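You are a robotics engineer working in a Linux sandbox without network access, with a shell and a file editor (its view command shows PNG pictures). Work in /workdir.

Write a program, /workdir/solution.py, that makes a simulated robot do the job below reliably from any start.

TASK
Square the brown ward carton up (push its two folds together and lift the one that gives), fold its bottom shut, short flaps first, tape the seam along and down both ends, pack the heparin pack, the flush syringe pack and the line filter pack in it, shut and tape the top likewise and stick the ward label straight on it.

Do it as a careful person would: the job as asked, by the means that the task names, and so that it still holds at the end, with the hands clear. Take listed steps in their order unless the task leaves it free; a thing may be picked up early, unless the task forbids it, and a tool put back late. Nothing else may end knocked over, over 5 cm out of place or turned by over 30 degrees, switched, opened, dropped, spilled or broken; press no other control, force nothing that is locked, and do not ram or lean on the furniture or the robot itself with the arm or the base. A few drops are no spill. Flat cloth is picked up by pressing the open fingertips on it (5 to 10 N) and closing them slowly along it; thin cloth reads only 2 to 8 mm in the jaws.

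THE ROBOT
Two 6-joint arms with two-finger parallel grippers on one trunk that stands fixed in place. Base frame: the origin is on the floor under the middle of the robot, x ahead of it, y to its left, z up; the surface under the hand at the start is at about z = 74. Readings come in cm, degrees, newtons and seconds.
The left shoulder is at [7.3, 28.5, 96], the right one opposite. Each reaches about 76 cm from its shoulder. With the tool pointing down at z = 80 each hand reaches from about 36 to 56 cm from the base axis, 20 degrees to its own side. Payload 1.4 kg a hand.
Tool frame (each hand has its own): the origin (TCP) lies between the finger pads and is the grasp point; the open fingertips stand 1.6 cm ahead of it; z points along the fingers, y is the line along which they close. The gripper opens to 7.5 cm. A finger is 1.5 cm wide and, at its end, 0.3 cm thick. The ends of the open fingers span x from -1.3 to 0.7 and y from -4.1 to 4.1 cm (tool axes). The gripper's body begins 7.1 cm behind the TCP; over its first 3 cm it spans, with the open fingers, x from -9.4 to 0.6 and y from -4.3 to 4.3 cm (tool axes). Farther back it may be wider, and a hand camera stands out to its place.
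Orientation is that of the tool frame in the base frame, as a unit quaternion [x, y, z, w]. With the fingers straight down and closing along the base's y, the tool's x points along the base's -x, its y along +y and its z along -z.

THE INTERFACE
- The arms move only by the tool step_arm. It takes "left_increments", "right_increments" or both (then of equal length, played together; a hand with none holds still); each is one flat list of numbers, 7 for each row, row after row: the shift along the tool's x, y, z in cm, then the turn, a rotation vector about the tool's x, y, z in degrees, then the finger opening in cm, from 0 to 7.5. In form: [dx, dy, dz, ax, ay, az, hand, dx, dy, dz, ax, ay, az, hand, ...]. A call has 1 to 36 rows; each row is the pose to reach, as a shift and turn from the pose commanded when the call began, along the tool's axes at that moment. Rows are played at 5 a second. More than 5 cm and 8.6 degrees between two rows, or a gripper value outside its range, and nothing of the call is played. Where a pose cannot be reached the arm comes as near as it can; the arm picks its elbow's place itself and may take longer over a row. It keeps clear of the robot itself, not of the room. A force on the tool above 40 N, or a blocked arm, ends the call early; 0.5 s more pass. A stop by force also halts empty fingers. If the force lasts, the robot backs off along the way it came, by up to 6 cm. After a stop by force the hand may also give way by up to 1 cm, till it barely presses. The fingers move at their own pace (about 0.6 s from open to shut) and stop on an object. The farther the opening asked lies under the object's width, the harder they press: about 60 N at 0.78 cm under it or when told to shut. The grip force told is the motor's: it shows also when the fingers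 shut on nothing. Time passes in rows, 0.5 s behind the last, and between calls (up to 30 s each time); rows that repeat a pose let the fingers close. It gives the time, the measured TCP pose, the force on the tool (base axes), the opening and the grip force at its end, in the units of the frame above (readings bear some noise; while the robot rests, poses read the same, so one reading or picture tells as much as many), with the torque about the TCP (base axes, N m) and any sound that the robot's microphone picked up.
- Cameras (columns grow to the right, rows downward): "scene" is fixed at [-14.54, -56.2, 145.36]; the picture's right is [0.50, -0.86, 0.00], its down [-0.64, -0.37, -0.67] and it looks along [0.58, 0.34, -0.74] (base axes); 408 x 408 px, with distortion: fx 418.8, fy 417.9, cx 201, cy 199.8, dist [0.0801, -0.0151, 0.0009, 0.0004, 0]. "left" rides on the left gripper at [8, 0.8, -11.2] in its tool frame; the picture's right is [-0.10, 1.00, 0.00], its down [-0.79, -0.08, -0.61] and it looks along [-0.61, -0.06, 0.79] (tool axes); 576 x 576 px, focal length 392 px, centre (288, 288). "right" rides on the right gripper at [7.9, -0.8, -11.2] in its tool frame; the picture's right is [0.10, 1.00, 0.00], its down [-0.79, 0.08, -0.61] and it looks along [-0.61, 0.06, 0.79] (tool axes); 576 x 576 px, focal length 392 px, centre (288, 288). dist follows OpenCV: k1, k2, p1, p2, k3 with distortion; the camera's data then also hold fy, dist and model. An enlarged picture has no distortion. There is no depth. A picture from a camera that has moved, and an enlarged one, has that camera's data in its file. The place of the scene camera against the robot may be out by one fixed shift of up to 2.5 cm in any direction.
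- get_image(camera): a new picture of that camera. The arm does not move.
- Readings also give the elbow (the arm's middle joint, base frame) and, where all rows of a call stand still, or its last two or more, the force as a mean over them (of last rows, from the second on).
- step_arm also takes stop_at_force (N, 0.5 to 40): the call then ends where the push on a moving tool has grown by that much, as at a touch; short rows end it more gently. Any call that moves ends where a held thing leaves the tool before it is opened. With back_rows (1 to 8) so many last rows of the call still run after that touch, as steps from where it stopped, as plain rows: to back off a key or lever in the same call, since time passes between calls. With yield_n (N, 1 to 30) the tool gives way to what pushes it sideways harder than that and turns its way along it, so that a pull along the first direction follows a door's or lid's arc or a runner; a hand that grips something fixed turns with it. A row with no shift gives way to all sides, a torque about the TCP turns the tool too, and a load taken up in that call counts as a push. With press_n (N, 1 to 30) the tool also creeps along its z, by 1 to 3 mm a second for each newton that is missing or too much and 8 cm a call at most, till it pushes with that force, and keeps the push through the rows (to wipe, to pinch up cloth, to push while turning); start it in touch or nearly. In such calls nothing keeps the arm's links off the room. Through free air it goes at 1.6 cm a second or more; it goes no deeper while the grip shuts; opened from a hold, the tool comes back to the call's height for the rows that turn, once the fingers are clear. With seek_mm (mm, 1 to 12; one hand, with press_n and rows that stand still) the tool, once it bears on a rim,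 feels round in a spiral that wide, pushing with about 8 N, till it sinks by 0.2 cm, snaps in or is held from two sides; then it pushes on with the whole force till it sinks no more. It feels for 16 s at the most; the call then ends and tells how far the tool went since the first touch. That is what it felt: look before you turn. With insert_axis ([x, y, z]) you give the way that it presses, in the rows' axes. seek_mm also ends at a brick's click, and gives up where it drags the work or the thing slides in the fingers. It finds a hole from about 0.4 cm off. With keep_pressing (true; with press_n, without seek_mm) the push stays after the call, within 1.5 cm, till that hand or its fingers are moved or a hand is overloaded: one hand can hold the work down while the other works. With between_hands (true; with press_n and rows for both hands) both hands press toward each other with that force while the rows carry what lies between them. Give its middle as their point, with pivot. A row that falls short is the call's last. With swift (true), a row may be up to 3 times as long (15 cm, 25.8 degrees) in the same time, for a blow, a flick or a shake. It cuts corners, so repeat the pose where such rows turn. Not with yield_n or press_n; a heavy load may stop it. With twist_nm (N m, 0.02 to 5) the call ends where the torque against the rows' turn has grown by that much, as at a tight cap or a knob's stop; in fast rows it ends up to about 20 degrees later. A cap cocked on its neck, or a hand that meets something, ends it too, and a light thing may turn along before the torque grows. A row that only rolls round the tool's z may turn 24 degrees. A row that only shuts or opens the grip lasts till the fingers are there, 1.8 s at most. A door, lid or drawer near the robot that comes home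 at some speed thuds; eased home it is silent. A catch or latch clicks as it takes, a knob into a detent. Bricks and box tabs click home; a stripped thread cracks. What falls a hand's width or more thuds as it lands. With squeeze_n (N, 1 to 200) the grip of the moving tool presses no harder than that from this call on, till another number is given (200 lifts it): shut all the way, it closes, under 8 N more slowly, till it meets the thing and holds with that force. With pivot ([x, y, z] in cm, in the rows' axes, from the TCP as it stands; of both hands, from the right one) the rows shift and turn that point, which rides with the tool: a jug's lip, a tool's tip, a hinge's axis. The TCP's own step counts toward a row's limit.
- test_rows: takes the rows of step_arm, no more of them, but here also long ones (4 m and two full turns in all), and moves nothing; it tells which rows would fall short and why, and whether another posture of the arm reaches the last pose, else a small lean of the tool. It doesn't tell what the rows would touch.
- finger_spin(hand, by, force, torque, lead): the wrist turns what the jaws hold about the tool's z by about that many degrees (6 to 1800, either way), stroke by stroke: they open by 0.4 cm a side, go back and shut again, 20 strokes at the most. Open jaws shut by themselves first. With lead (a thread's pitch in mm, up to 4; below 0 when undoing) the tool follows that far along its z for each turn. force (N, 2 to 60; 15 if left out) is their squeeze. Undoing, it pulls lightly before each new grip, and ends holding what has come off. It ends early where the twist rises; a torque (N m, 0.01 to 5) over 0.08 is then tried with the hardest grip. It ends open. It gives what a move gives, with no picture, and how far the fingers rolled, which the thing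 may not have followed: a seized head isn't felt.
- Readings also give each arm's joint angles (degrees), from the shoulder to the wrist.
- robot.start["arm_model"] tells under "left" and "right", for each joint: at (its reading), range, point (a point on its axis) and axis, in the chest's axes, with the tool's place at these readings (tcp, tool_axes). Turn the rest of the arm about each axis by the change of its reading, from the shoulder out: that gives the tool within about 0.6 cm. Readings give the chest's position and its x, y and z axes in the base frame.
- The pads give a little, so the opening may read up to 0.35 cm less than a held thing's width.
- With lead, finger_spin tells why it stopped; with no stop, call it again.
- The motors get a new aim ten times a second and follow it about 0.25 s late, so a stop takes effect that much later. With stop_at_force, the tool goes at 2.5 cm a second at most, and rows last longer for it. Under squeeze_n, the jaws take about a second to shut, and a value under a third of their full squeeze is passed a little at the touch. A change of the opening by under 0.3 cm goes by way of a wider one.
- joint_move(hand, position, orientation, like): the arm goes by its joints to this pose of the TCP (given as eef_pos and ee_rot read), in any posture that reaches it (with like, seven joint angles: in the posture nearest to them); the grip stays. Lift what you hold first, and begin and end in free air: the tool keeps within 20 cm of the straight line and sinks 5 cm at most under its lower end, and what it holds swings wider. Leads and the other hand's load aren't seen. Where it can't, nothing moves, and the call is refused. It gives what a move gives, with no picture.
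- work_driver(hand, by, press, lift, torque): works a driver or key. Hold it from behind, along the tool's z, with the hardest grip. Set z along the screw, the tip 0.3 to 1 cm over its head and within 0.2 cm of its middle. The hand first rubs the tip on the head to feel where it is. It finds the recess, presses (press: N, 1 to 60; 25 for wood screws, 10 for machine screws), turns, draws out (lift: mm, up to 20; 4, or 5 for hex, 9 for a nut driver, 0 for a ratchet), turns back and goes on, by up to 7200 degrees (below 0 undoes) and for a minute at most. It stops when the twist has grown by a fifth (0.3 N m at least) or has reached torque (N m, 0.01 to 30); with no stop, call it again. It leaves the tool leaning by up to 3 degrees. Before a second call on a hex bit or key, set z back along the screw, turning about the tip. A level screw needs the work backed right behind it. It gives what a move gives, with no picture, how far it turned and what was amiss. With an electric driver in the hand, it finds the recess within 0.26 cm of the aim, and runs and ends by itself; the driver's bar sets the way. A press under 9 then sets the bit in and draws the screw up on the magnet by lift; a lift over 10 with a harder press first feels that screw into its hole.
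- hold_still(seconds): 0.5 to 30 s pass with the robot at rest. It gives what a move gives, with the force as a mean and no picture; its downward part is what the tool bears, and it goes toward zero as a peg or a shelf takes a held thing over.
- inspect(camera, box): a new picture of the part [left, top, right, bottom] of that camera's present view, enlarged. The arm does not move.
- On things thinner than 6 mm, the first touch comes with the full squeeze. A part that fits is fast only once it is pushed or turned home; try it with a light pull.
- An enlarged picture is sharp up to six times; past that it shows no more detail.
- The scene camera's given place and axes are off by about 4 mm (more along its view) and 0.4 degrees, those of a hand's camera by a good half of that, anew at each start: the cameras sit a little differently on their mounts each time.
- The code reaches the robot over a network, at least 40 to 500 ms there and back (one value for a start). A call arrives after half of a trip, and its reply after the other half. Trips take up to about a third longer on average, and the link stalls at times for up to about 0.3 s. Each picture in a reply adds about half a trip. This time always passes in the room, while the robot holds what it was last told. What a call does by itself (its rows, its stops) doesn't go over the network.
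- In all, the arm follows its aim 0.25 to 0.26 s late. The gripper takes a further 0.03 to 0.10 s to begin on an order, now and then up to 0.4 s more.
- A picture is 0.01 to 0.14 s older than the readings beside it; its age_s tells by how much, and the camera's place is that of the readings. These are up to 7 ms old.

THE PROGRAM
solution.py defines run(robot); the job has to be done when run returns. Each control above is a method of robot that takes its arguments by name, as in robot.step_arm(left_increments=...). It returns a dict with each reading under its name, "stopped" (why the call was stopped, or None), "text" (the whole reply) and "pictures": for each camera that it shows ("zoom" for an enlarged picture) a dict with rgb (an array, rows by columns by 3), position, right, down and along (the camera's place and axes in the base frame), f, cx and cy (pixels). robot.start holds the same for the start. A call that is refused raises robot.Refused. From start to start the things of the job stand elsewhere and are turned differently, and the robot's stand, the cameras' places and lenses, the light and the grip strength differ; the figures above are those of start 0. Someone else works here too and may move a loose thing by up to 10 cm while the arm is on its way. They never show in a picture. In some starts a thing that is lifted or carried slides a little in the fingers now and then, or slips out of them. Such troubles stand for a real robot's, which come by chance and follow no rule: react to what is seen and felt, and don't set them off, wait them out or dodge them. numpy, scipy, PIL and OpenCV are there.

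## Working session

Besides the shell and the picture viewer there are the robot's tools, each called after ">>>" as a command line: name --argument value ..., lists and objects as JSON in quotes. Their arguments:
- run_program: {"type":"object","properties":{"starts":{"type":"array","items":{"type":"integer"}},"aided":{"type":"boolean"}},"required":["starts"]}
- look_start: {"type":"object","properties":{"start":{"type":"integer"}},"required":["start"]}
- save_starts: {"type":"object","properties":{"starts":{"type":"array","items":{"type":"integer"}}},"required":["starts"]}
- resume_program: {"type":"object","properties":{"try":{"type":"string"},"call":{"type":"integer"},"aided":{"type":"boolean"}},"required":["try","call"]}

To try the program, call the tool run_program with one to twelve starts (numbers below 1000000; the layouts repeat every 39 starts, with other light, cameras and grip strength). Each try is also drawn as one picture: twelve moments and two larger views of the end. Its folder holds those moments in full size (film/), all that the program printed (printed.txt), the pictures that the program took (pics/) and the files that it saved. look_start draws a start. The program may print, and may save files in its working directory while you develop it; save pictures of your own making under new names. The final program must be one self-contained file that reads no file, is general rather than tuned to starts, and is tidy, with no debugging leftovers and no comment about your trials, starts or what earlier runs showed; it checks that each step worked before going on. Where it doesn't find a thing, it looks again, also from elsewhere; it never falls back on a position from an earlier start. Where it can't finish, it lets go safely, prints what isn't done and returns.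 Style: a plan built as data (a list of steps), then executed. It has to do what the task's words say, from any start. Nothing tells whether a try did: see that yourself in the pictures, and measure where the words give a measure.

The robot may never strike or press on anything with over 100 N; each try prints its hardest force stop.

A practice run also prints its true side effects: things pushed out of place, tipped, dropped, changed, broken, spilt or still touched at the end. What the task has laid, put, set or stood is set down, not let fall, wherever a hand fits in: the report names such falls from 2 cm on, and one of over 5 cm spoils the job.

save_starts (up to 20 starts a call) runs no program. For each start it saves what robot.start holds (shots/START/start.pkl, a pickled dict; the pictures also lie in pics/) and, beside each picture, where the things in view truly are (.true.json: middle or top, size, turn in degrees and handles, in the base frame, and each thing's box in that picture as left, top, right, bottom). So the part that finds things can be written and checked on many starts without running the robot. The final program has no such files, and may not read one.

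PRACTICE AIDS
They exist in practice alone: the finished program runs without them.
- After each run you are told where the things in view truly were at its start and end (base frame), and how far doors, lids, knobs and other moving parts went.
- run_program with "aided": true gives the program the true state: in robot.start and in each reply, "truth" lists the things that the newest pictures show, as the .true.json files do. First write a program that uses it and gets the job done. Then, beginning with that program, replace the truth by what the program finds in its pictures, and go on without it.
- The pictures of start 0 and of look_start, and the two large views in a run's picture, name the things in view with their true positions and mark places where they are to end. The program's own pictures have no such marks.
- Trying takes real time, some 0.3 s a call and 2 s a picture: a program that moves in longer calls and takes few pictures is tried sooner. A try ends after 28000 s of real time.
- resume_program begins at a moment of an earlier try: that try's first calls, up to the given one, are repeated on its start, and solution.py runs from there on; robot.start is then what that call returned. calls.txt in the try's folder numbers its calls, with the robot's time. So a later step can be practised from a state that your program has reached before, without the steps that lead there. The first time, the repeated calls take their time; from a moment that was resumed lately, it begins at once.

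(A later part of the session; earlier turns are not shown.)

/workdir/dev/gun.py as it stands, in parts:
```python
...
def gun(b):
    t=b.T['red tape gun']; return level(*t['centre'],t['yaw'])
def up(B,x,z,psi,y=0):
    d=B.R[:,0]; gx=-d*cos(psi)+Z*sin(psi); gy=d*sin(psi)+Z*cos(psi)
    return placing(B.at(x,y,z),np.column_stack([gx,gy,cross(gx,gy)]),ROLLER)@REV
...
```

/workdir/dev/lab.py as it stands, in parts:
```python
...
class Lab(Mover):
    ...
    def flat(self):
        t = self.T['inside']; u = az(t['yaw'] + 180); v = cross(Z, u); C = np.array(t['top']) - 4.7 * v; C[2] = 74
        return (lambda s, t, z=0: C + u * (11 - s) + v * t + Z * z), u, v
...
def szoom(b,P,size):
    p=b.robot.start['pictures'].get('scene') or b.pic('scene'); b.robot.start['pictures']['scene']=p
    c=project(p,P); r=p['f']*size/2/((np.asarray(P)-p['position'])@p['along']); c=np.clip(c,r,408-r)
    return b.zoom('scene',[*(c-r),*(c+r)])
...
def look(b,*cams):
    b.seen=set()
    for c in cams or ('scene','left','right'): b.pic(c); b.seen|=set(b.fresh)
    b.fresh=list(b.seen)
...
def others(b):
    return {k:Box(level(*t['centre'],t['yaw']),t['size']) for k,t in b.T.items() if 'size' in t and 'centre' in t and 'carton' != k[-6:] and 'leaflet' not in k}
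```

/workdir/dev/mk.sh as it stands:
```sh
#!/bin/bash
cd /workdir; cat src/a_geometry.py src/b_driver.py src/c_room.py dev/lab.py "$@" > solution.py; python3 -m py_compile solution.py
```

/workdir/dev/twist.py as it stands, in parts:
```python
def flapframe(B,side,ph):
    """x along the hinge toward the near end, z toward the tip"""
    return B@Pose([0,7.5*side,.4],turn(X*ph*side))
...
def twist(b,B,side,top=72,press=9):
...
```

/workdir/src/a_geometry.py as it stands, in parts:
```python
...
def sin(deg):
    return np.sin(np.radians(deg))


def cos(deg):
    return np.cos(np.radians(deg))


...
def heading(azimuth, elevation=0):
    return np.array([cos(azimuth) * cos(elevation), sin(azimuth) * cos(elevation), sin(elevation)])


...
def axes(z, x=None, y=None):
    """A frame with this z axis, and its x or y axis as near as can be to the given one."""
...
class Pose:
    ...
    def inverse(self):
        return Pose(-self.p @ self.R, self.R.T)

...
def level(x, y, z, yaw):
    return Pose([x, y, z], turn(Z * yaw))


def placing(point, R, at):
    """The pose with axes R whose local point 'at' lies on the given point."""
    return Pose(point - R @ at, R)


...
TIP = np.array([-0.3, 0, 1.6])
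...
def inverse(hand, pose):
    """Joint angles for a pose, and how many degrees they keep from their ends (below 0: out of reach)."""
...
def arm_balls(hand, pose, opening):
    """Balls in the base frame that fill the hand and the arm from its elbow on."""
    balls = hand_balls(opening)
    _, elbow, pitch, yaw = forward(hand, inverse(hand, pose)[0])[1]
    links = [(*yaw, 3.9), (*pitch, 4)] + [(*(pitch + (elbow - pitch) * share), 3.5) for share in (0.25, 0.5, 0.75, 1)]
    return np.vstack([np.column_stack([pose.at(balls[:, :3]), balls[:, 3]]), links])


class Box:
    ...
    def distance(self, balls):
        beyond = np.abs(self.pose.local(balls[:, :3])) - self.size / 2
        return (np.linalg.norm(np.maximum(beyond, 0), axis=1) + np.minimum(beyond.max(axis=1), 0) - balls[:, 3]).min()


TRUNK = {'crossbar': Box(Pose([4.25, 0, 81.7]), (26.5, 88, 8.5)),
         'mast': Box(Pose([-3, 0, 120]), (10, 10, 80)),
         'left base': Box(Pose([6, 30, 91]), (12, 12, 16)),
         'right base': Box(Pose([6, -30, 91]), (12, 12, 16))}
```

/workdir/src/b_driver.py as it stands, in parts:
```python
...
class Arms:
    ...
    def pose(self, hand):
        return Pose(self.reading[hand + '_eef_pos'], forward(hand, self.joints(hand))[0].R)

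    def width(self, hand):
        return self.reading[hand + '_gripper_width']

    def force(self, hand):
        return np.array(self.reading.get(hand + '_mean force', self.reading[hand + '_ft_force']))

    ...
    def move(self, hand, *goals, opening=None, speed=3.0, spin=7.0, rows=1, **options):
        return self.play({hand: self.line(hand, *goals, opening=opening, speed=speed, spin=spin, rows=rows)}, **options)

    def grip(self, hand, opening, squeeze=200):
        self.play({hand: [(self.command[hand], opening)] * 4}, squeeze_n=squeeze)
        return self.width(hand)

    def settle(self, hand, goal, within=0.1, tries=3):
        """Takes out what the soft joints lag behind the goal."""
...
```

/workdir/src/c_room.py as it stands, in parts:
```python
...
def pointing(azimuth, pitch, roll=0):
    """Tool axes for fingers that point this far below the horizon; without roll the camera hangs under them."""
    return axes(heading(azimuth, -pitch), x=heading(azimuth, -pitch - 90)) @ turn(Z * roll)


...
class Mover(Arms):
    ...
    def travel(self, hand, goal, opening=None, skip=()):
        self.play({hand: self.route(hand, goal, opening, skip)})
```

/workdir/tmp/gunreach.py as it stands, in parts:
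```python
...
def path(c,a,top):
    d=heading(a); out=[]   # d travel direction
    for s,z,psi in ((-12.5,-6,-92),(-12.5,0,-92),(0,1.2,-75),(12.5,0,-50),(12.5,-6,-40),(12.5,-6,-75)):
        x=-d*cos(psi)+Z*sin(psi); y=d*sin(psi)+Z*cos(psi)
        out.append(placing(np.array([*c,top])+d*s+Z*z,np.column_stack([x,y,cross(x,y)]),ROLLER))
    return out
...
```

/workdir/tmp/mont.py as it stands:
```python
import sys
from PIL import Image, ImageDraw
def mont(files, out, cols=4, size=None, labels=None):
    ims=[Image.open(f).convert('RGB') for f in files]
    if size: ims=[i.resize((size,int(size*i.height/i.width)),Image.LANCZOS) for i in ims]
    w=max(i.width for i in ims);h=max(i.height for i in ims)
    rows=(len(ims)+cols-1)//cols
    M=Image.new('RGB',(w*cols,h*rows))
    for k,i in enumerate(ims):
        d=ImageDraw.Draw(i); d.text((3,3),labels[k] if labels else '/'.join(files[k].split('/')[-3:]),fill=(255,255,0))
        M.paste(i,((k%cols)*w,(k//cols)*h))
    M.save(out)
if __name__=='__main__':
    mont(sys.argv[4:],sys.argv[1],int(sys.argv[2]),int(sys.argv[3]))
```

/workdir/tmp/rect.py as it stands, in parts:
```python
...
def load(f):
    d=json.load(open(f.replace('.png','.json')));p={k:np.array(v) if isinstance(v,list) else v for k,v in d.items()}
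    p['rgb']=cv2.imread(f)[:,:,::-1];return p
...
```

>>> resume_program --try "047_start22" --call 325 --aided true

```text
start 22: the program ran to its end; ended at 622 s after 13 calls; force stops 0; side effects: wc box front top is still touched; picture: runs/048_start22/film.png
truly, at the start (base frame, cm): brown ward carton middle [51.3, -27.7, 74.2], turned -133.0 degrees; heparin pack middle [60.4, -4.8, 76.1], turned -135.0 degrees; brown ward carton inside top [47.9, -24.5, 81.8], turned -133.0 degrees; flush syringe pack middle [67.6, -9.9, 75.8], turned -116.0 degrees; line filter pack middle [73.7, -28.7, 76.0], turned 63.0 degrees; ward label middle [79.2, -13.8, 81.5], turned -128.0 degrees; brown ward carton back bottom flap middle [34.4, -32.4, 75.1], turned to 0.0 degrees (shut 90.0, open 0.0); brown ward carton back wall middle [41.1, -38.7, 75.1], turned to 178.0 degrees (shut 90.0, open 0.0); brown ward carton front bottom flap middle [44.6, -21.5, 74.2], turned to 0.0 degrees (shut 90.0, open 0.0); brown ward carton left bottom flap middle [47.3, -19.2, 74.8], turned to 0.0 degrees (shut 90.0, open 0.0); red tape gun middle [26.2, -54.9, 76.9], turned -41.0 degrees; brown ward carton back top flap middle [47.7, -44.9, 75.1], turned to 0.0 degrees (shut 90.0, open 0.0); brown ward carton left wall middle [53.7, -25.2, 74.8], turned to 2.0 degrees (shut 90.0, open 0.0); brown ward carton front top flap middle [58.0, -34.0, 74.2], turned to 0.0 degrees (shut 90.0, open 0.0); brown ward carton left top flap middle [60.1, -31.1, 74.8], turned to 0.0 degrees (shut 90.0, open 0.0)
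truly, at the end (base frame, cm): brown ward carton middle [60.5, -18.1, 79.4], turned -69.0 degrees; heparin pack middle [60.5, -4.6, 76.1], turned -135.0 degrees; line filter pack middle [73.7, -28.7, 76.0], turned 63.0 degrees; ward label middle [79.2, -13.8, 81.5], turned -128.0 degrees; brown ward carton left top flap middle [50.1, -10.2, 88.9], turned to -0.9 degrees (shut 90.0, open 0.0); brown ward carton front top flap middle [61.5, -17.7, 88.5], turned to -2.7 degrees (shut 90.0, open 0.0); label feeder middle [81.2, -15.4, 77.7], turned -128.0 degrees; brown ward carton left wall middle [49.4, -10.5, 80.2], turned to 88.7 degrees (shut 90.0, open 0.0); brown ward carton back top flap middle [47.2, -23.5, 90.0], turned to 1.1 degrees (shut 90.0, open 0.0); brown ward carton right top flap middle [58.2, -31.1, 88.9], turned to 0.4 degrees (shut 90.0, open 0.0); brown ward carton right wall middle [57.4, -31.4, 80.2], turned to 88.7 degrees (shut 90.0, open 0.0); brown ward carton back wall middle [46.3, -23.9, 80.9], turned to 91.3 degrees (shut 90.0, open 0.0)
truly, parts that move: brown ward carton back bottom flap turns from 90 (shut) to 0 (open) degrees: 0 at the start, 0 to 90.3 on the way, 90.1 at the end; brown ward carton back wall turns from 90 (shut) to 0 (open) degrees: 178 at the start, 91.3 to 178 on the way, 91.3 at the end; brown ward carton front bottom flap turns from 90 (shut) to 0 (open) degrees: 0 at the start, 0 to 90.2 on the way, 90.1 at the end; brown ward carton left bottom flap turns from 90 (shut) to 0 (open) degrees: 0 at the start, 0 to 90 on the way, 89.8 at the end; brown ward carton back top flap turns from 90 (shut) to 0 (open) degrees: 0 at the start, 0 to 1.3 on the way, 1.1 at the end; brown ward carton left wall turns from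 90 (shut) to 0 (open) degrees: 2 at the start, 2 to 88.7 on the way, 88.7 at the end; brown ward carton front top flap turns from 90 (shut) to 0 (open) degrees: 0 at the start, -2.7 to 0 on the way, -2.7 at the end; brown ward carton left top flap turns from 90 (shut) to 0 (open) degrees: 0 at the start, -1 to 0 on the way, -0.9 at the end
{'name': 'ward label', 'centre': [79.2, -13.8, 81.5], 'size': [7.6, 11.4, 0.0], 'yaw': -128.0, 'tilt': 0, 'foot_top_z': [81.4, 81.6]}
```

```bash
cd /workdir; R=runs/048_start22/pics; python3 tmp/mont.py tmp/m.png 3 540 $(ls $R/*.png | tail -6)
```

```text
(no output)
```

View /workdir/tmp/m.png

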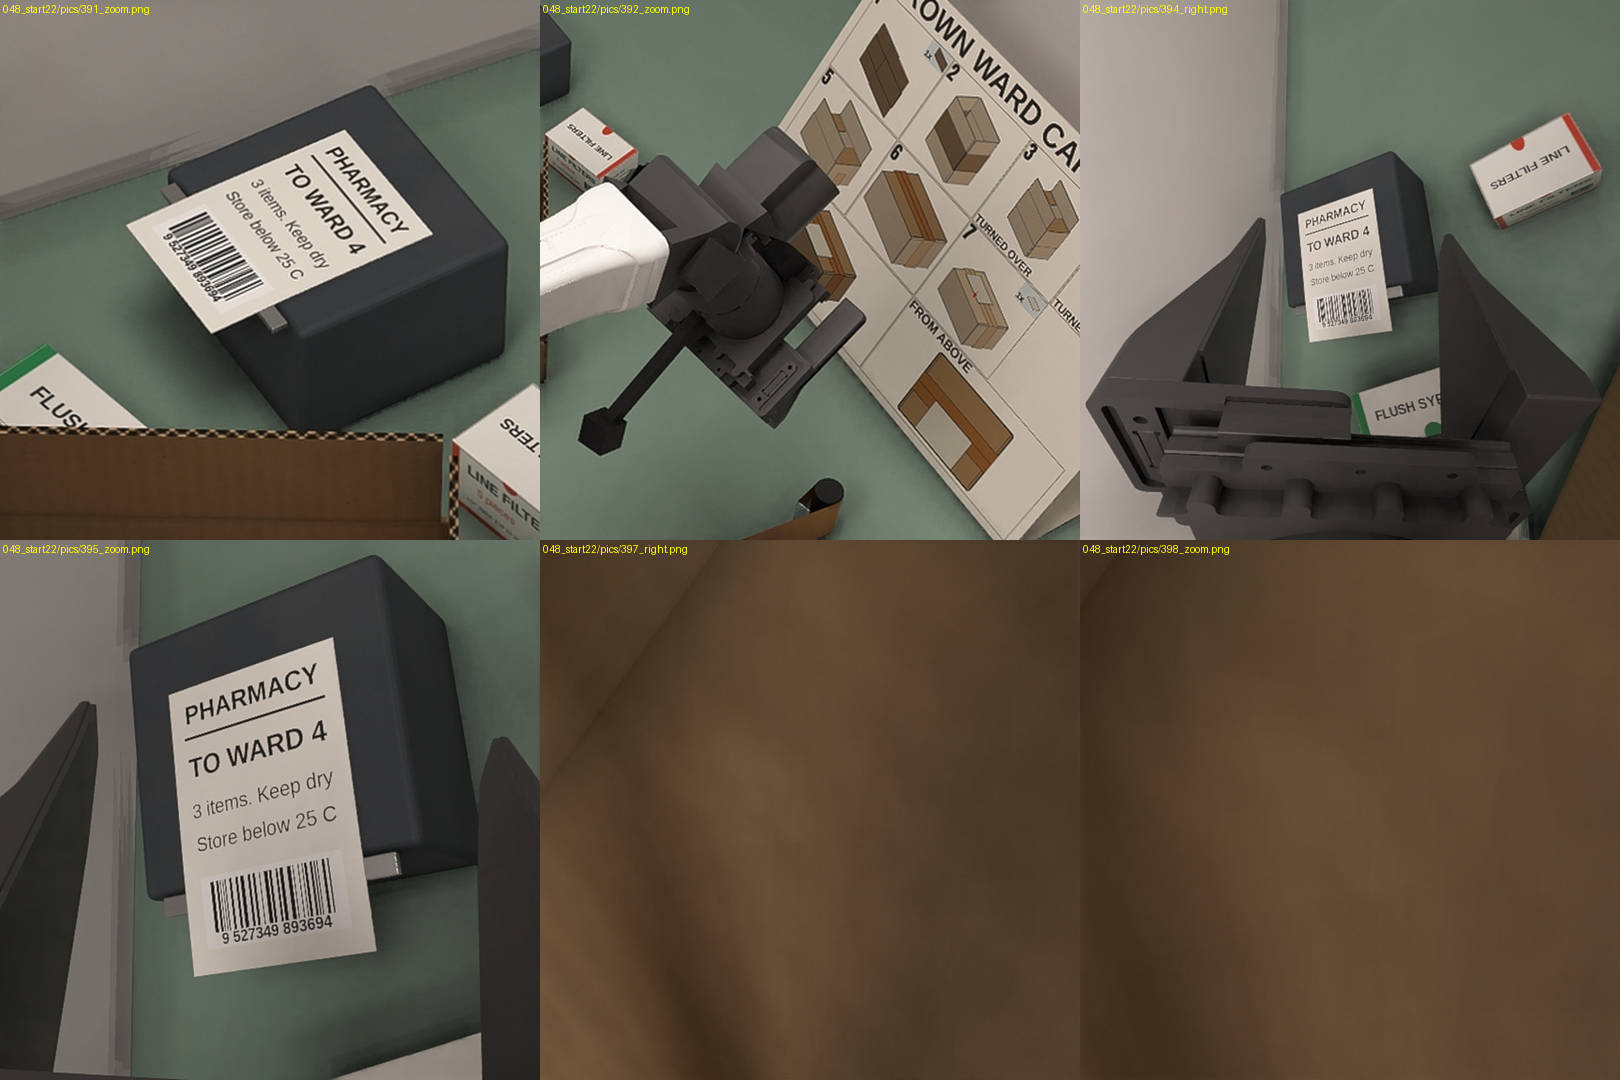

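```bash
cd /workdir; cat > dev/l2.py <<'E'
def trial(b):
    t=b.T['ward label']; L=level(*t['centre'],t['yaw']); b.things=others(b); b.things.pop('ward label')
    def st(tag,size=22):
        look(b,'right'); szoom(b,b.pose('right').p+L.R[:,1]*3,size); t=b.T['ward label']; print('#',b.n,tag,b.pose('right').p,t['centre'],t['yaw'],t['tilt'],t['size'],b.force('right'),b.width('right'))
    P=Pose(L.at(2.7,-4.9,.3),pointing(8,20,-90)); print(inverse('right',P))
    d=heading(8)
    b.travel('right',P-d*5,3); b.settle('right',P-d*5); st('before')
    b.move('right',b.command['right']+d*5,speed=1); b.settle('right',P,tries=1); st('at')
    b.grip('right',0); st('shut')
    b.move('right',b.command['right']+(Z*2-L.R[:,1]*.5),speed=.5); st('lift')
    b.move('right',b.command['right']+(Z*3-L.R[:,1]*2),speed=.5); st('lift2')
    b.move('right',b.command['right']+(Z*2-L.R[:,1]*6-d*4),speed=1); st('free')
    at,u,v=b.flat()
    Q=Pose([52,-28,84],pointing(-5,20,-90)); b.move('right',Q+Z*6,Q,speed=2); st('over')
    Q=Pose([55,-28,80],pointing(-5,25,-90)); b.move('right',Q,speed=1); st('low')
    b.move('right',Q-Z*3.3,speed=.5); st('down')
    b.move('right',b.command['right']+Z*.3,opening=1,rows=3); b.move('right',b.command['right']-d*4,speed=.5); st('out')
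    b.move('right',b.command['right']+(Z*6-d*3),speed=1); st('away')
E
dev/mk.sh dev/l2.py; python3 dev/dry.py 22 v | grep -v '^#' | cut -c1-200
```

```text
(array([ 20.48,  72.25,  65.16, -26.97, 101.72, -85.67]), np.float64(32.33020737613195))
call 7: r ward label -0.4
call 10: r ward label -0.1 34 calls
```

>>> run_program --starts '[22]' --aided true

```text
start 22: the program ran to its end; ended at 41 s after 37 calls; force stops 0; side effects: wc label is still touched; picture: runs/049_start22/film.png
truly, at the start (base frame, cm): brown ward carton middle [51.3, -27.7, 74.2], turned -133.0 degrees; heparin pack middle [60.4, -4.8, 76.1], turned -135.0 degrees; brown ward carton inside top [47.9, -24.5, 81.8], turned -133.0 degrees; flush syringe pack middle [67.6, -9.9, 75.8], turned -116.0 degrees; line filter pack middle [73.7, -28.7, 76.0], turned 63.0 degrees; ward label middle [79.2, -13.8, 81.5], turned -128.0 degrees; brown ward carton back bottom flap middle [34.4, -32.4, 75.1], turned to 0.0 degrees (shut 90.0, open 0.0); brown ward carton back wall middle [41.1, -38.7, 75.1], turned to 178.0 degrees (shut 90.0, open 0.0); brown ward carton front bottom flap middle [44.6, -21.5, 74.2], turned to 0.0 degrees (shut 90.0, open 0.0); brown ward carton left bottom flap middle [47.3, -19.2, 74.8], turned to 0.0 degrees (shut 90.0, open 0.0); red tape gun middle [26.2, -54.9, 76.9], turned -41.0 degrees; brown ward carton back top flap middle [47.7, -44.9, 75.1], turned to 0.0 degrees (shut 90.0, open 0.0); brown ward carton left wall middle [53.7, -25.2, 74.8], turned to 2.0 degrees (shut 90.0, open 0.0); brown ward carton front top flap middle [58.0, -34.0, 74.2], turned to 0.0 degrees (shut 90.0, open 0.0); brown ward carton left top flap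 middle [60.1, -31.1, 74.8], turned to 0.0 degrees (shut 90.0, open 0.0)
truly, at the end (base frame, cm): brown ward carton middle [51.3, -27.7, 74.2], turned -133.0 degrees; heparin pack middle [60.4, -4.8, 76.1], turned -135.0 degrees; brown ward carton inside top [47.9, -24.5, 81.8], turned -133.0 degrees; flush syringe pack middle [67.6, -9.9, 75.8], turned -116.0 degrees; line filter pack middle [73.7, -28.7, 76.0], turned 63.0 degrees; ward label middle [52.1, -31.0, 79.5], turned -135.0 degrees; brown ward carton left wall middle [53.7, -25.2, 74.8], turned to 2.0 degrees (shut 90.0, open 0.0); brown ward carton front bottom flap middle [44.6, -21.5, 74.2], turned to 0.0 degrees (shut 90.0, open 0.0); brown ward carton left bottom flap middle [47.3, -19.2, 74.8], turned to 0.0 degrees (shut 90.0, open 0.0); brown ward carton front top flap middle [58.0, -34.0, 74.2], turned to 0.0 degrees (shut 90.0, open 0.0); brown ward carton back wall middle [41.1, -38.7, 75.1], turned to 178.0 degrees (shut 90.0, open 0.0); brown ward carton left top flap middle [60.1, -31.1, 74.8], turned to 0.1 degrees (shut 90.0, open 0.0); brown ward carton back bottom flap middle [34.4, -32.4, 75.1], turned to 0.0 degrees (shut 90.0, open 0.0); brown ward carton back top flap middle [47.7, -44.9, 75.1], turned to 0.0 degrees (shut 90.0, open 0.0); red tape gun middle [26.2, -54.9, 76.9], turned -41.0 degrees; label feeder middle [81.2, -15.4, 77.7], turned -128.0 degrees
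truly, parts that move: brown ward carton back bottom flap turns from 90 (shut) to 0 (open) degrees: 0 at the start, 0 to 0 on the way, 0 at the end; brown ward carton back wall turns from 90 (shut) to 0 (open) degrees: 178 at the start, 178 to 178 on the way, 178 at the end; brown ward carton front bottom flap turns from 90 (shut) to 0 (open) degrees: 0 at the start, 0 to 0 on the way, 0 at the end; brown ward carton left bottom flap turns from 90 (shut) to 0 (open) degrees: 0 at the start, 0 to 0 on the way, 0 at the end; brown ward carton back top flap turns from 90 (shut) to 0 (open) degrees: 0 at the start, 0 to 0 on the way, 0 at the end; brown ward carton left wall turns from 90 (shut) to 0 (open) degrees: 2 at the start, 2 to 2 on the way, 2 at the end; brown ward carton front top flap turns from 90 (shut) to 0 (open) degrees: 0 at the start, 0 to 0 on the way, 0 at the end; brown ward carton left top flap turns from 90 (shut) to 0 (open) degrees: 0 at the start, 0 to 0.1 on the way, 0.1 at the end
(array([ 20.48,  72.25,  65.16, -26.97, 101.72, -85.67]), np.float64(32.33020737613195))
# 5 before [ 68.77 -13.58  81.82] [79.2, -13.8, 81.5] -128.0 0 [7.6, 11.4, 0.0] [ 0.1 -0.2 -0.2] 3.02
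# 9 at [ 73.66 -12.91  81.8 ] [79.2, -13.8, 81.5] -128.0 0 [7.6, 11.4, 0.0] [-2.2 -0.4  1. ] 3.02
# 12 shut [ 74.08 -12.85  83.11] [79.6, -13.7, 82.5] -126.0 15 [7.6, 11.4, 0.0] [-2.63 -0.39  3.29] 0.02
# 15 lift [ 73.31 -12.69  83.61] [78.9, -13.8, 82.7] -125.0 18 [7.6, 11.4, 0.0] [ 2.7  0.6 -1.9] 0.02
# 18 lift2 [ 71.73 -11.27  86.54] [76.8, -12.5, 84.2] -125.0 26 [7.6, 11.4, 0.0] [ 2.   0.2 -1.5] 0.02
# 21 free [62.9  -8.21 88.24] [67.6, -9.5, 85.2] -124.0 33 [7.6, 11.4, 0.0] [ 1.2  0.7 -0.7] 0.02
# 24 over [ 51.84 -27.97  83.9 ] [56.1, -30.0, 81.1] -138.0 33 [7.6, 11.4, 0.0] [-0.3 -0.3  0.4] 0.02
# 27 low [ 54.96 -28.01  80.3 ] [59.4, -30.1, 77.8] -137.0 30 [7.6, 11.4, 0.0] [-1.5  0.2  1.1] 0.02
# 30 down [ 55.11 -27.96  76.95] [60.2, -29.9, 76.3] -137.0 20 [7.6, 11.4, 0.0] [-1.4  0.3  2.2] 0.02
# 34 out [ 50.97 -28.52  76.81] [56.0, -30.6, 76.0] -137.0 9 [7.6, 11.4, 0.0] [ 0.2 -0.3 -0.4] 1.02
# 37 away [ 48.2  -28.9   83.05] [52.1, -31.0, 79.5] -135.0 36 [7.6, 11.4, 0.0] [ 0.6 -1.1 -2.4] 1.02
```

```bash
cd /workdir; R=runs/049_start22/pics; python3 tmp/mont.py tmp/m.png 4 400 $(ls $R/*zoom.png); python3 tmp/mont.py tmp/m2.png 4 400 $(ls $R/*right.png | tail -11)
```

```text
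(no output)
```

View /workdir/tmp/m.png

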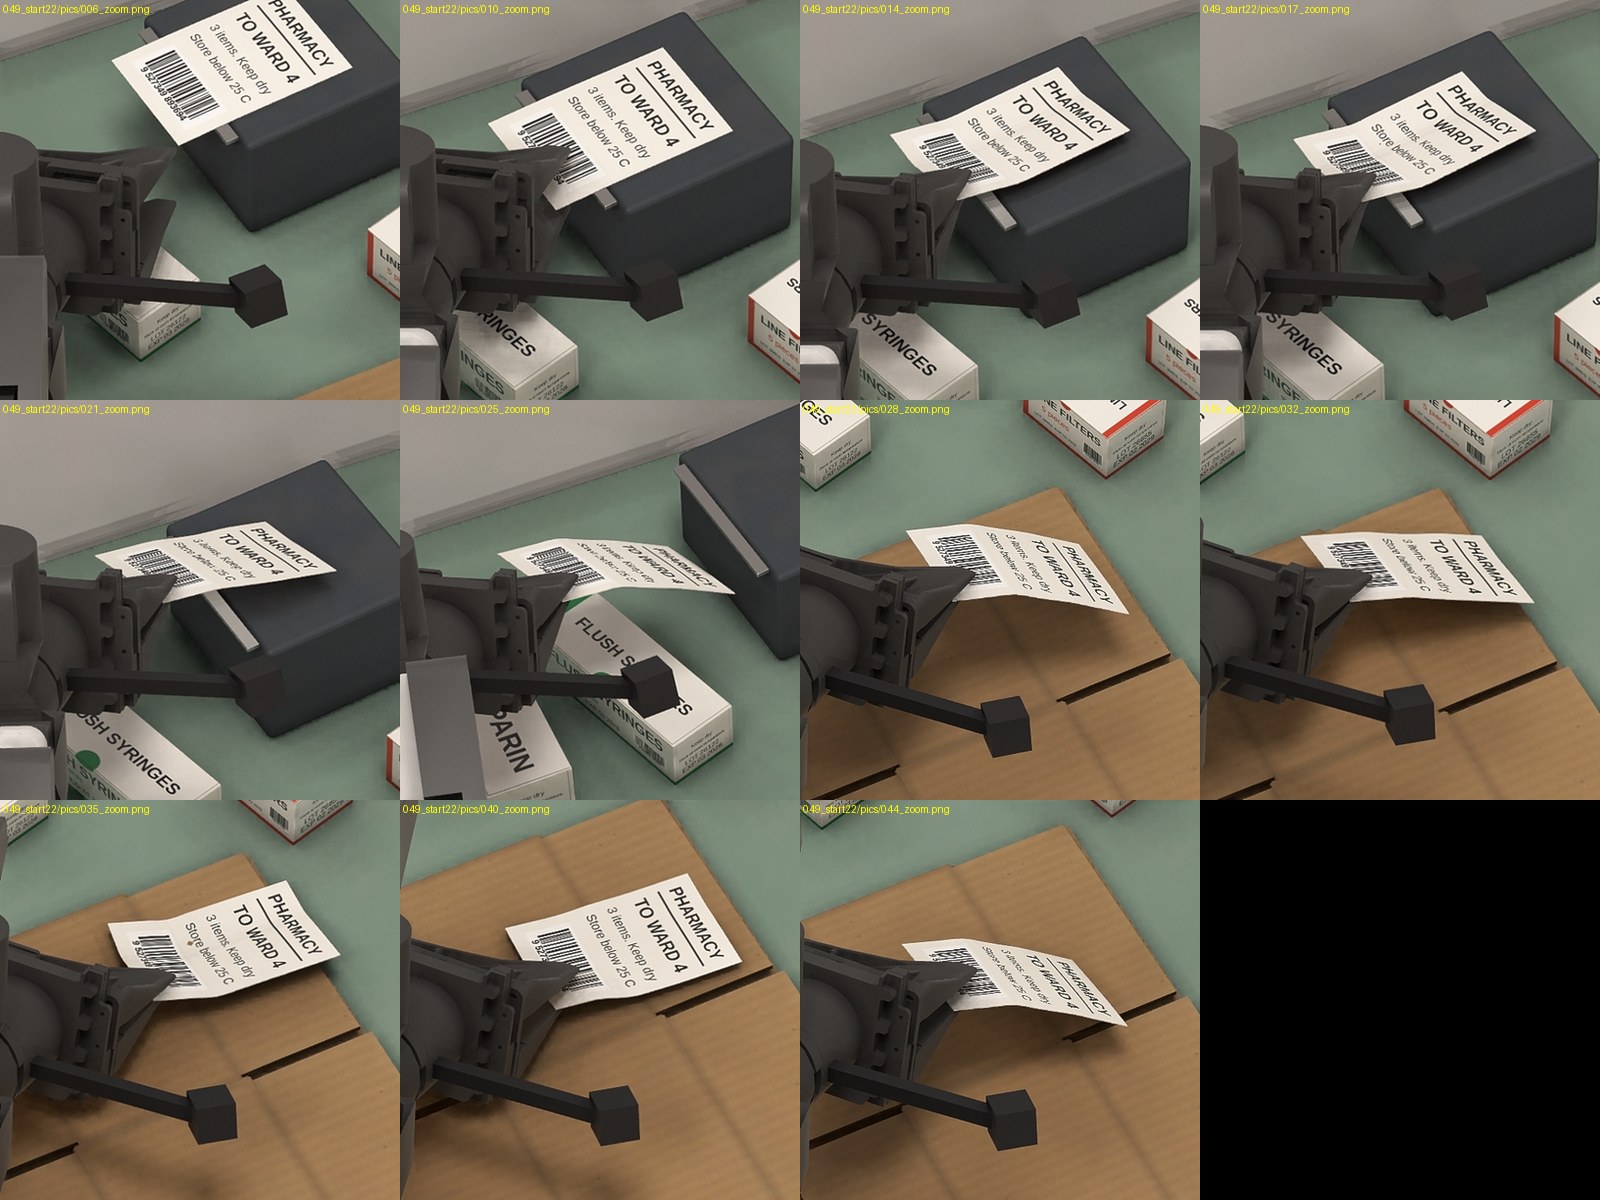

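```bash
cd /workdir; python3 tmp/mont.py tmp/m.png 7 270 $(for n in 0 1 2 3 4 5 7 8 9 11 13 17 21 22 23 24 25 26 27 28 30 32 33 34 35 36 37 38; do echo shots/$n/pics/000_scene.png; done); cat tmp/lay.py | head -30
```

```text
import json,glob,numpy as np,cv2,pickle
L={}
for s in range(39):
    T={}
    for f in glob.glob(f'shots/{s}/pics/*.true.json'):
        for t in json.load(open(f))['things']: T[t['name'].replace('brown ward carton ','')]=t
    L[s]=T
pickle.dump(L,open('tmp/lay.pkl','wb'))
def az(a): return np.array([np.cos(np.radians(a)),np.sin(np.radians(a))])
S=1.75
def px(p): return (int(105-p[1]*S-25),int(175-p[0]*S-20))
tiles=[]
for s,T in L.items():
    im=np.full((185,215,3),255,np.uint8)
    def box(c,sz,yaw,col):
        a,b=az(yaw)*sz[0]/2,az(yaw+90)*sz[1]/2;c=np.array(c[:2])
        cv2.polylines(im,[np.array([px(c+i*a+j*b) for i,j in((1,1),(1,-1),(-1,-1),(-1,1))])],True,col,1,cv2.LINE_AA)
    box((4.25,0),(24.5,86),0,(90,90,90))
    for y in(30,-30): cv2.circle(im,px((6,y)),3,(0,0,0),-1); cv2.circle(im,px((6,y)),int(50*S),(220,220,220),1)
    for n,t in T.items():
        if n=='brown ward carton':
            u=az(t['yaw']+180);box(np.array(t['centre'][:2])-7.5*u,(37,25.2),t['yaw'],(0,90,170))
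        elif 'size' in t and 'centre' in t and 'yaw' in t:
            col={'heparin pack':(255,0,0),'flush syringe pack':(0,160,0),'line filter pack':(0,0,255),'ward label':(0,0,0)}.get(n,(200,0,200))
            box(t['centre'],t['size'],t['yaw'],col)
    cv2.putText(im,str(s),(2,12),0,.45,(0,0,0));cv2.rectangle(im,(0,0),(214,184),(0,0,0))
    tiles.append(im)
tiles.append(tiles[0]*0)
cv2.imwrite('tmp/m.png',np.vstack([np.hstack(tiles[i:i+8]) for i in range(0,40,8)]))
import collections
```

View /workdir/tmp/m.png

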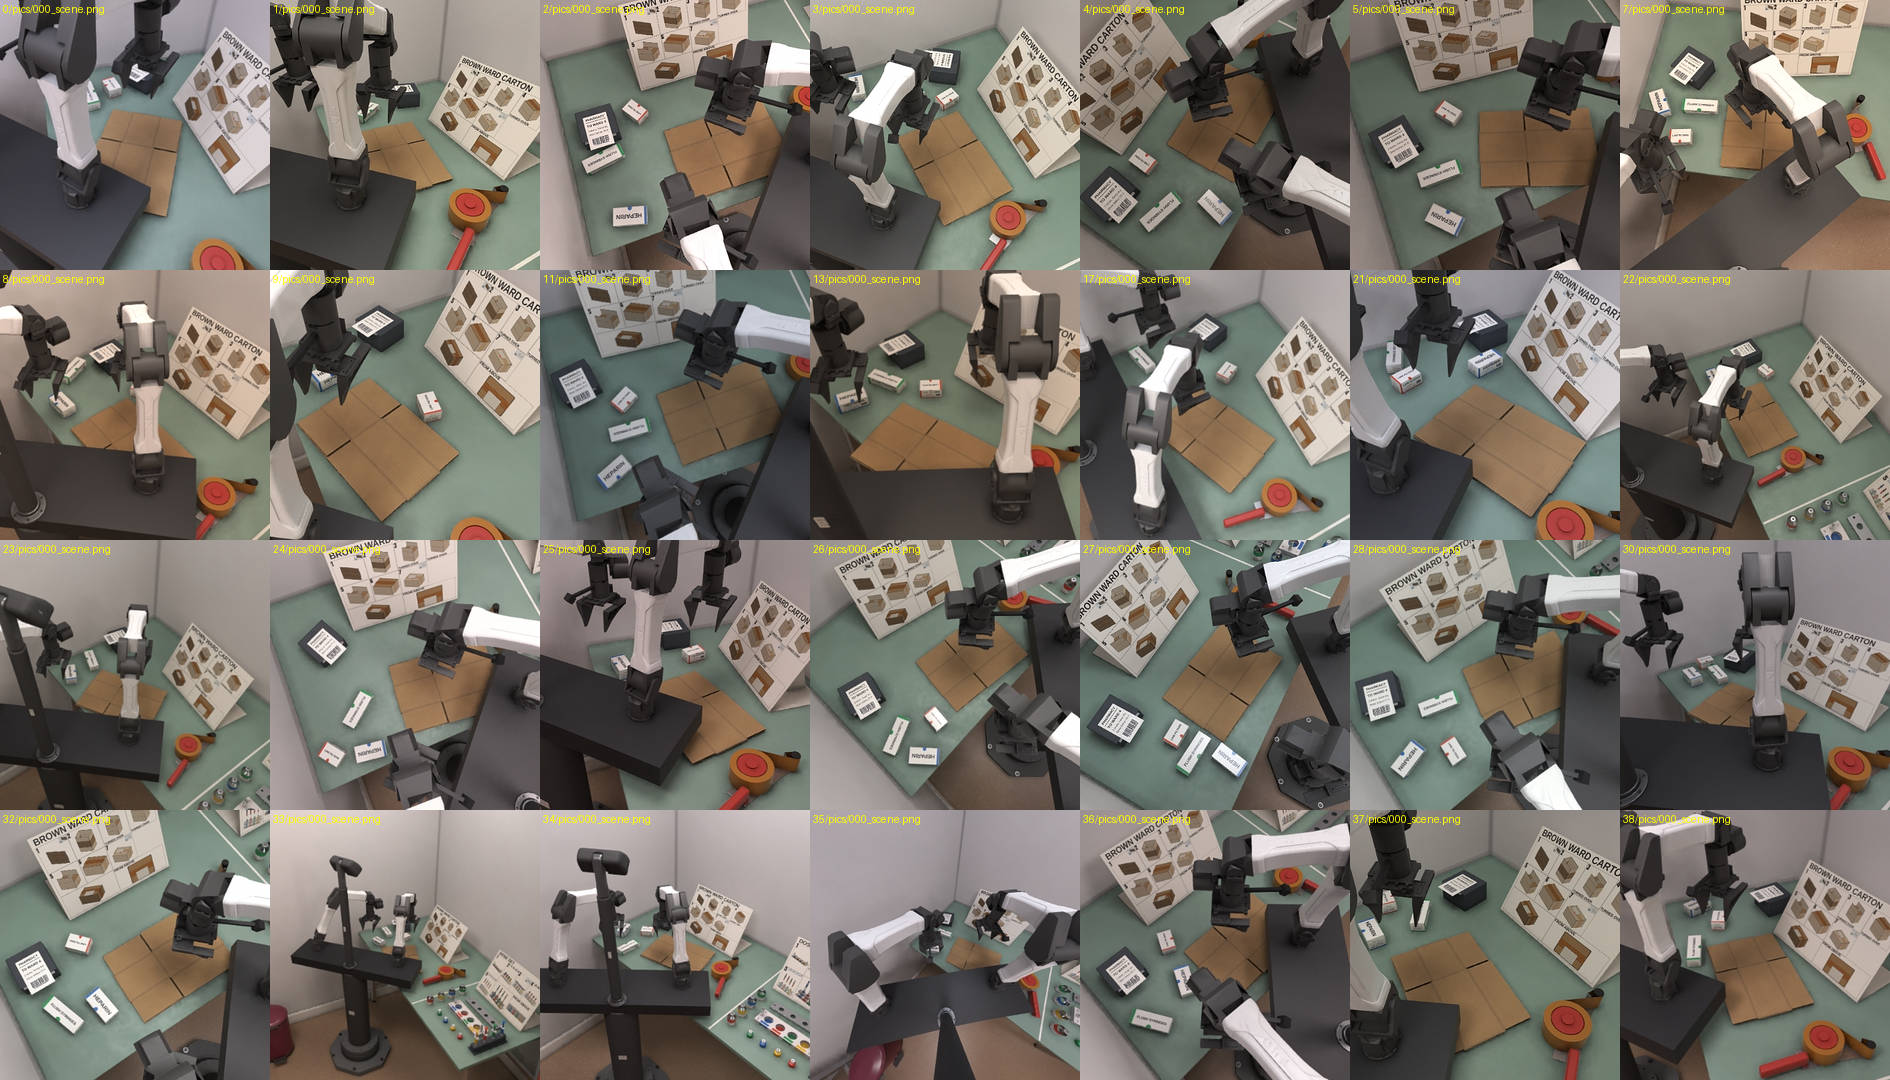

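```bash
cd /workdir; python3 - <<'E'
import pickle,collections,json,glob
L=pickle.load(open('tmp/lay.pkl','rb'))
c=collections.Counter(k for T in L.values() for k in T); print({k:v for k,v in c.items() if 'flap' not in k and 'wall' not in k})
for k in c:
    if 'leaf' in k or 'feeder' in k or 'table' in k: print([ (s,T[k]) for s,T in L.items() if k in T][:1])
print(json.load(open('shots/2/pics/000_scene.true.json')).keys(), json.load(open('shots/2/pics/000_scene.json')))
E
cat > tmp/top.py <<'E'
import sys,pickle,numpy as np,cv2
L=pickle.load(open('tmp/lay.pkl','rb')); S=2.4; tiles=[]
xs=np.arange(105,-10,-1/S); ys=np.arange(30,-95,-1/S)
for n in map(int,sys.argv[1:]):
    st=pickle.load(open(f'shots/{n}/start.pkl','rb')); im=None
    P=np.stack([xs[:,None]+0*ys,ys+0*xs[:,None],np.full((len(xs),len(ys)),74.)],-1)
    p=st['pictures']['scene']; d=P-p['position']; z=d@p['along']; u=d@p['right']/z; v=d@p['down']/z
    if 'dist' in p: r=u*u+v*v; k=1+p['dist'][0]*r+p['dist'][1]*r*r; k[r>1.5]=50; u=u*k; v=v*k
    im=cv2.remap(np.ascontiguousarray(p['rgb'][:,:,::-1]),(p['cx']+p['f']*u).astype('f4'),(p['cy']+p.get('fy',p['f'])*v).astype('f4'),1)
    px=lambda q:(int((30-q[1])*S),int((105-q[0])*S))
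    def box(c,sz,yaw,col):
        a=np.radians(yaw); e=np.array([np.cos(a),np.sin(a)]); g=np.array([-e[1],e[0]]); c=np.array(c[:2])
        cv2.polylines(im,[np.array([px(c+i*e*sz[0]/2+j*g*sz[1]/2) for i,j in((1,1),(1,-1),(-1,-1),(-1,1))])],True,col,1,cv2.LINE_AA)
    box((4.25,0),(26.5,88),0,(255,255,255))
    for k,t in L[n].items():
        if k!='brown ward carton' and 'size' in t and 'centre' in t: box(t['centre'],t['size'],t['yaw'],(255,0,255))
    box((43,-25),(22,15),108,(0,255,255)); cv2.putText(im,str(n),(2,14),0,.5,(0,255,255)); tiles.append(im)
while len(tiles)%6: tiles.append(tiles[0]*0)
cv2.imwrite('tmp/m.png',np.vstack([np.hstack(tiles[i:i+6]) for i in range(0,len(tiles),6)]))
E
python3 tmp/top.py 0 2 3 4 5 7 8 9 11 13 17 21 22 23 24 25 26 27 28 32 34 36 37 38
```

```text
{'brown ward carton': 30, 'heparin pack': 39, 'inside': 39, 'flush syringe pack': 39, 'line filter pack': 39, 'ward label': 39, 'red tape gun': 26, 'carton leaflet': 20, 'label feeder': 4}
[(2, {'name': 'carton leaflet', 'centre': [59.1, -54.1, 87.3], 'size': [42.0, 19.3, 26.5], 'yaw': -135.0, 'tilt': 0, 'foot_top_z': [74.0, 100.5], 'box': [0, 441, 26, 496]})]
[(12, {'name': 'label feeder', 'centre': [68.4, -9.1, 77.7], 'size': [12.0, 11.8, 7.5], 'yaw': -135.0, 'tilt': 0, 'foot_top_z': [74.0, 81.5], 'box': [194, 377, 242, 476]})]
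dict_keys(['time_s', 'things']) {'position': [31.62, 10.65, 172.87], 'right': [-0.9008, -0.4342, 0.0], 'down': [-0.4041, 0.8382, -0.3661], 'along': [0.159, -0.3298, -0.9306], 'f': 460.9, 'cx': 201.0, 'cy': 199.8, 'fy': 460.0, 'dist': [0.0801, -0.0151, 0.0009, 0.0004, 0], 'model': 'radial', 'age_s': 0.118}
```

View /workdir/tmp/m.png

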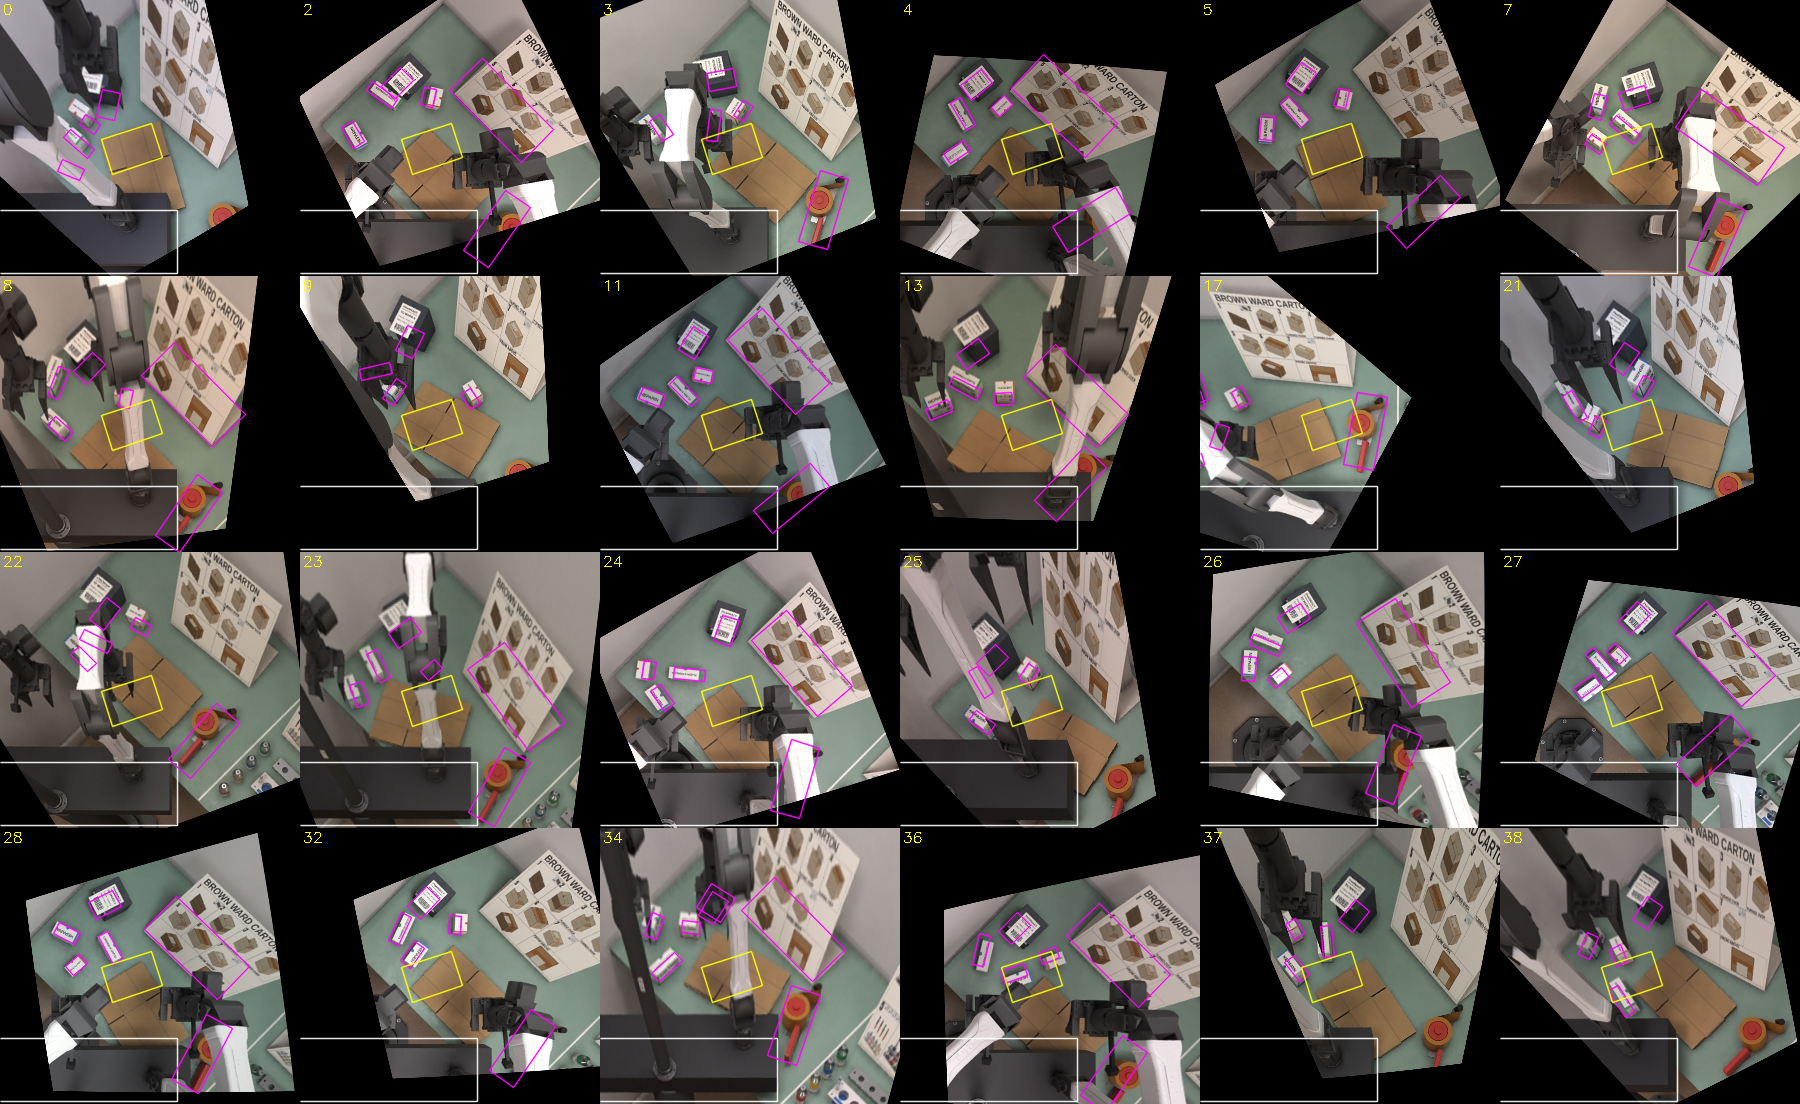

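```bash
cd /workdir; cat > tmp/map1.py <<'E'
import sys; sys.path.insert(0,'.')
ns={}; exec(''.join(open(f).read() for f in ['src/a_geometry.py','src/b_driver.py','src/c_room.py','dev/lab.py','dev/gun.py','dev/twist.py']),ns); globals().update(ns)
def room(h,poses,op=2,extra=None):
    m=9
    for P in poses:
        m=min(m,inverse(h,P)[1]/5)
        if m<0: return m
        Bl=arm_balls(h,P,op)
        m=min(m,(Bl[:,2]-Bl[:,3]).min()-74,*[w.distance(Bl) for w in TRUNK.values()])
    return m
def upg(B,x,z,psi,tilt,gx0=-5):
    G=Pose([gx0,-1.75,0],axes(-Z*cos(tilt)+X*sin(tilt),x=X)); return up(B,x,z,psi)@REV.inverse()@G
def gunroom(x,y,yaw,tilt):
    return min(room('right',[upg(level(x,y,z,yaw),*s,tilt) for s in [(-14,-5,-90),(-12.4,1.8,-85),(0,1.8,-70),(13.6,1.5,-38),(12.4,-5.5,-35),(17,-6,-80)]]) for z in (91.8,84.8))
def twistroom(x,y,yaw):
    G=Pose([9.3,0,5.8],pointing(180,15))
    return min(room('left',[flapframe(level(x,y,z,yaw),s,ph)@G for s in (1,-1) for ph in (0,83)]+[placing(level(x,y,z,yaw).at(6.5,0,d),pointing(yaw+180,45),TIP) for d in (.6,6)]) for z in (91.8,84.8))
for yaw in (80,95,110,125):
    print('yaw',yaw,' gun25 | gun38 | twist')
    for x in range(50,27,-3):
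        rows=[''.join(str(int(min(9,v*2))) if v>=0 else '.' for v in [f(x,y) for y in range(-5,-48,-3)]) for f in (lambda x,y:gunroom(x,y,yaw,25),lambda x,y:gunroom(x,y,yaw,38),lambda x,y:twistroom(x,y,yaw))]
        print(x,*rows,sep='  ')
E
python3 tmp/map1.py; python3 - <<'E'
import pickle,numpy as np
L=pickle.load(open('/workdir/tmp/lay.pkl','rb')); ab=lambda c:(round((c[0]+c[1])/2**.5),round((c[0]-c[1])/2**.5))
for s,T in L.items():
    if 'carton leaflet' in T: print(s,'leaf',ab(T['carton leaflet']['centre']),T['carton leaflet']['yaw'],'lab',ab(T['ward label']['centre']),end=' | ')
E
```

```text
yaw 80  gun25 | gun38 | twist
50  .........689999  ............396  ...............
47  ........2678999  ...........0899  ...............
44  ........4667899  ...........3889  ...............
41  ........5566789  ...........2788  ....00.........
38  ........3556679  ...........0578  ....012........
35  .........455567  ............267  .....012.......
32  ..........44556  .............37  ......011......
29  ...........2455  ..............3  .......02......
yaw 95  gun25 | gun38 | twist
50  .....3889999999  ........39984..  0122...........
47  .....6788999999  ........689994.  ..0120.........
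44  .....6677899999  ........4888983  ....022........
41  .....5566778998  ........2678897  .....022.......
38  .....5555667887  .........267888  ......021......
35  ......345556666  ..........25777  .......12......
32  .......14444332  ...........0332  ...............
29  ..........1....  ...............  ...............
yaw 110  gun25 | gun38 | twist
50  ..899999999950.  ....1999740....  ...023.........
47  .0889999999974.  ....28899961...  ....024........
44  .1777889999852.  ....278889961..  .....024.......
41  .0666666666641.  .....477888850.  ......122......
38  ..555666666631.  ......25777731.  ...............
35  ..3555555422...  .......024111..  ...............
32  ...1322220.....  ...............  ...............
29  ...............  ...............  ...............
yaw 125  gun25 | gun38 | twist
50  9999999984.....  .444320........  ...0242........
47  88888888752....  .79998641......  ....0241.......
44  66666666642....  .689999962.....  .......0.......
41  55566666641....  .4677888851....  ...............
38  0211111132.....  .1333333330....  ...............
35  ...............  ...............  ...............
32  ...............  ...............  ...............
29  ...............  ...............  ...............
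2 leaf (4, 80) -135.0 lab (42, 57) | 4 leaf (16, 70) -133.0 lab (48, 51) | 7 leaf (-13, 80) -125.0 lab (27, 64) | 8 leaf (3, 75) -135.0 lab (42, 52) | 10 leaf (4, 77) -138.0 lab (50, 57) | 11 leaf (18, 81) -138.0 lab (48, 61) | 12 leaf (3, 75) -135.0 lab (42, 52) | 13 leaf (8, 70) -134.0 lab (51, 51) | 18 leaf (-1, 85) -135.0 lab (37, 62) | 23 leaf (-11, 74) -143.0 lab (41, 60) | 24 leaf (3, 80) -139.0 lab (35, 67) | 26 leaf (6, 83) -147.0 lab (48, 61) | 27 leaf (-1, 89) -137.0 lab (36, 73) | 28 leaf (2, 76) -134.0 lab (42, 61) | 29 leaf (-1, 85) -135.0 lab (37, 62) | 30 leaf (0, 73) -130.0 lab (40, 55) | 33 leaf (4, 73) -134.0 lab (44, 55) | 34 leaf (8, 80) -135.0 lab (38, 63) | 35 leaf (2, 75) -136.0 lab (37, 55) | 36 leaf (-7, 80) -135.0 lab (32, 57) | 
```

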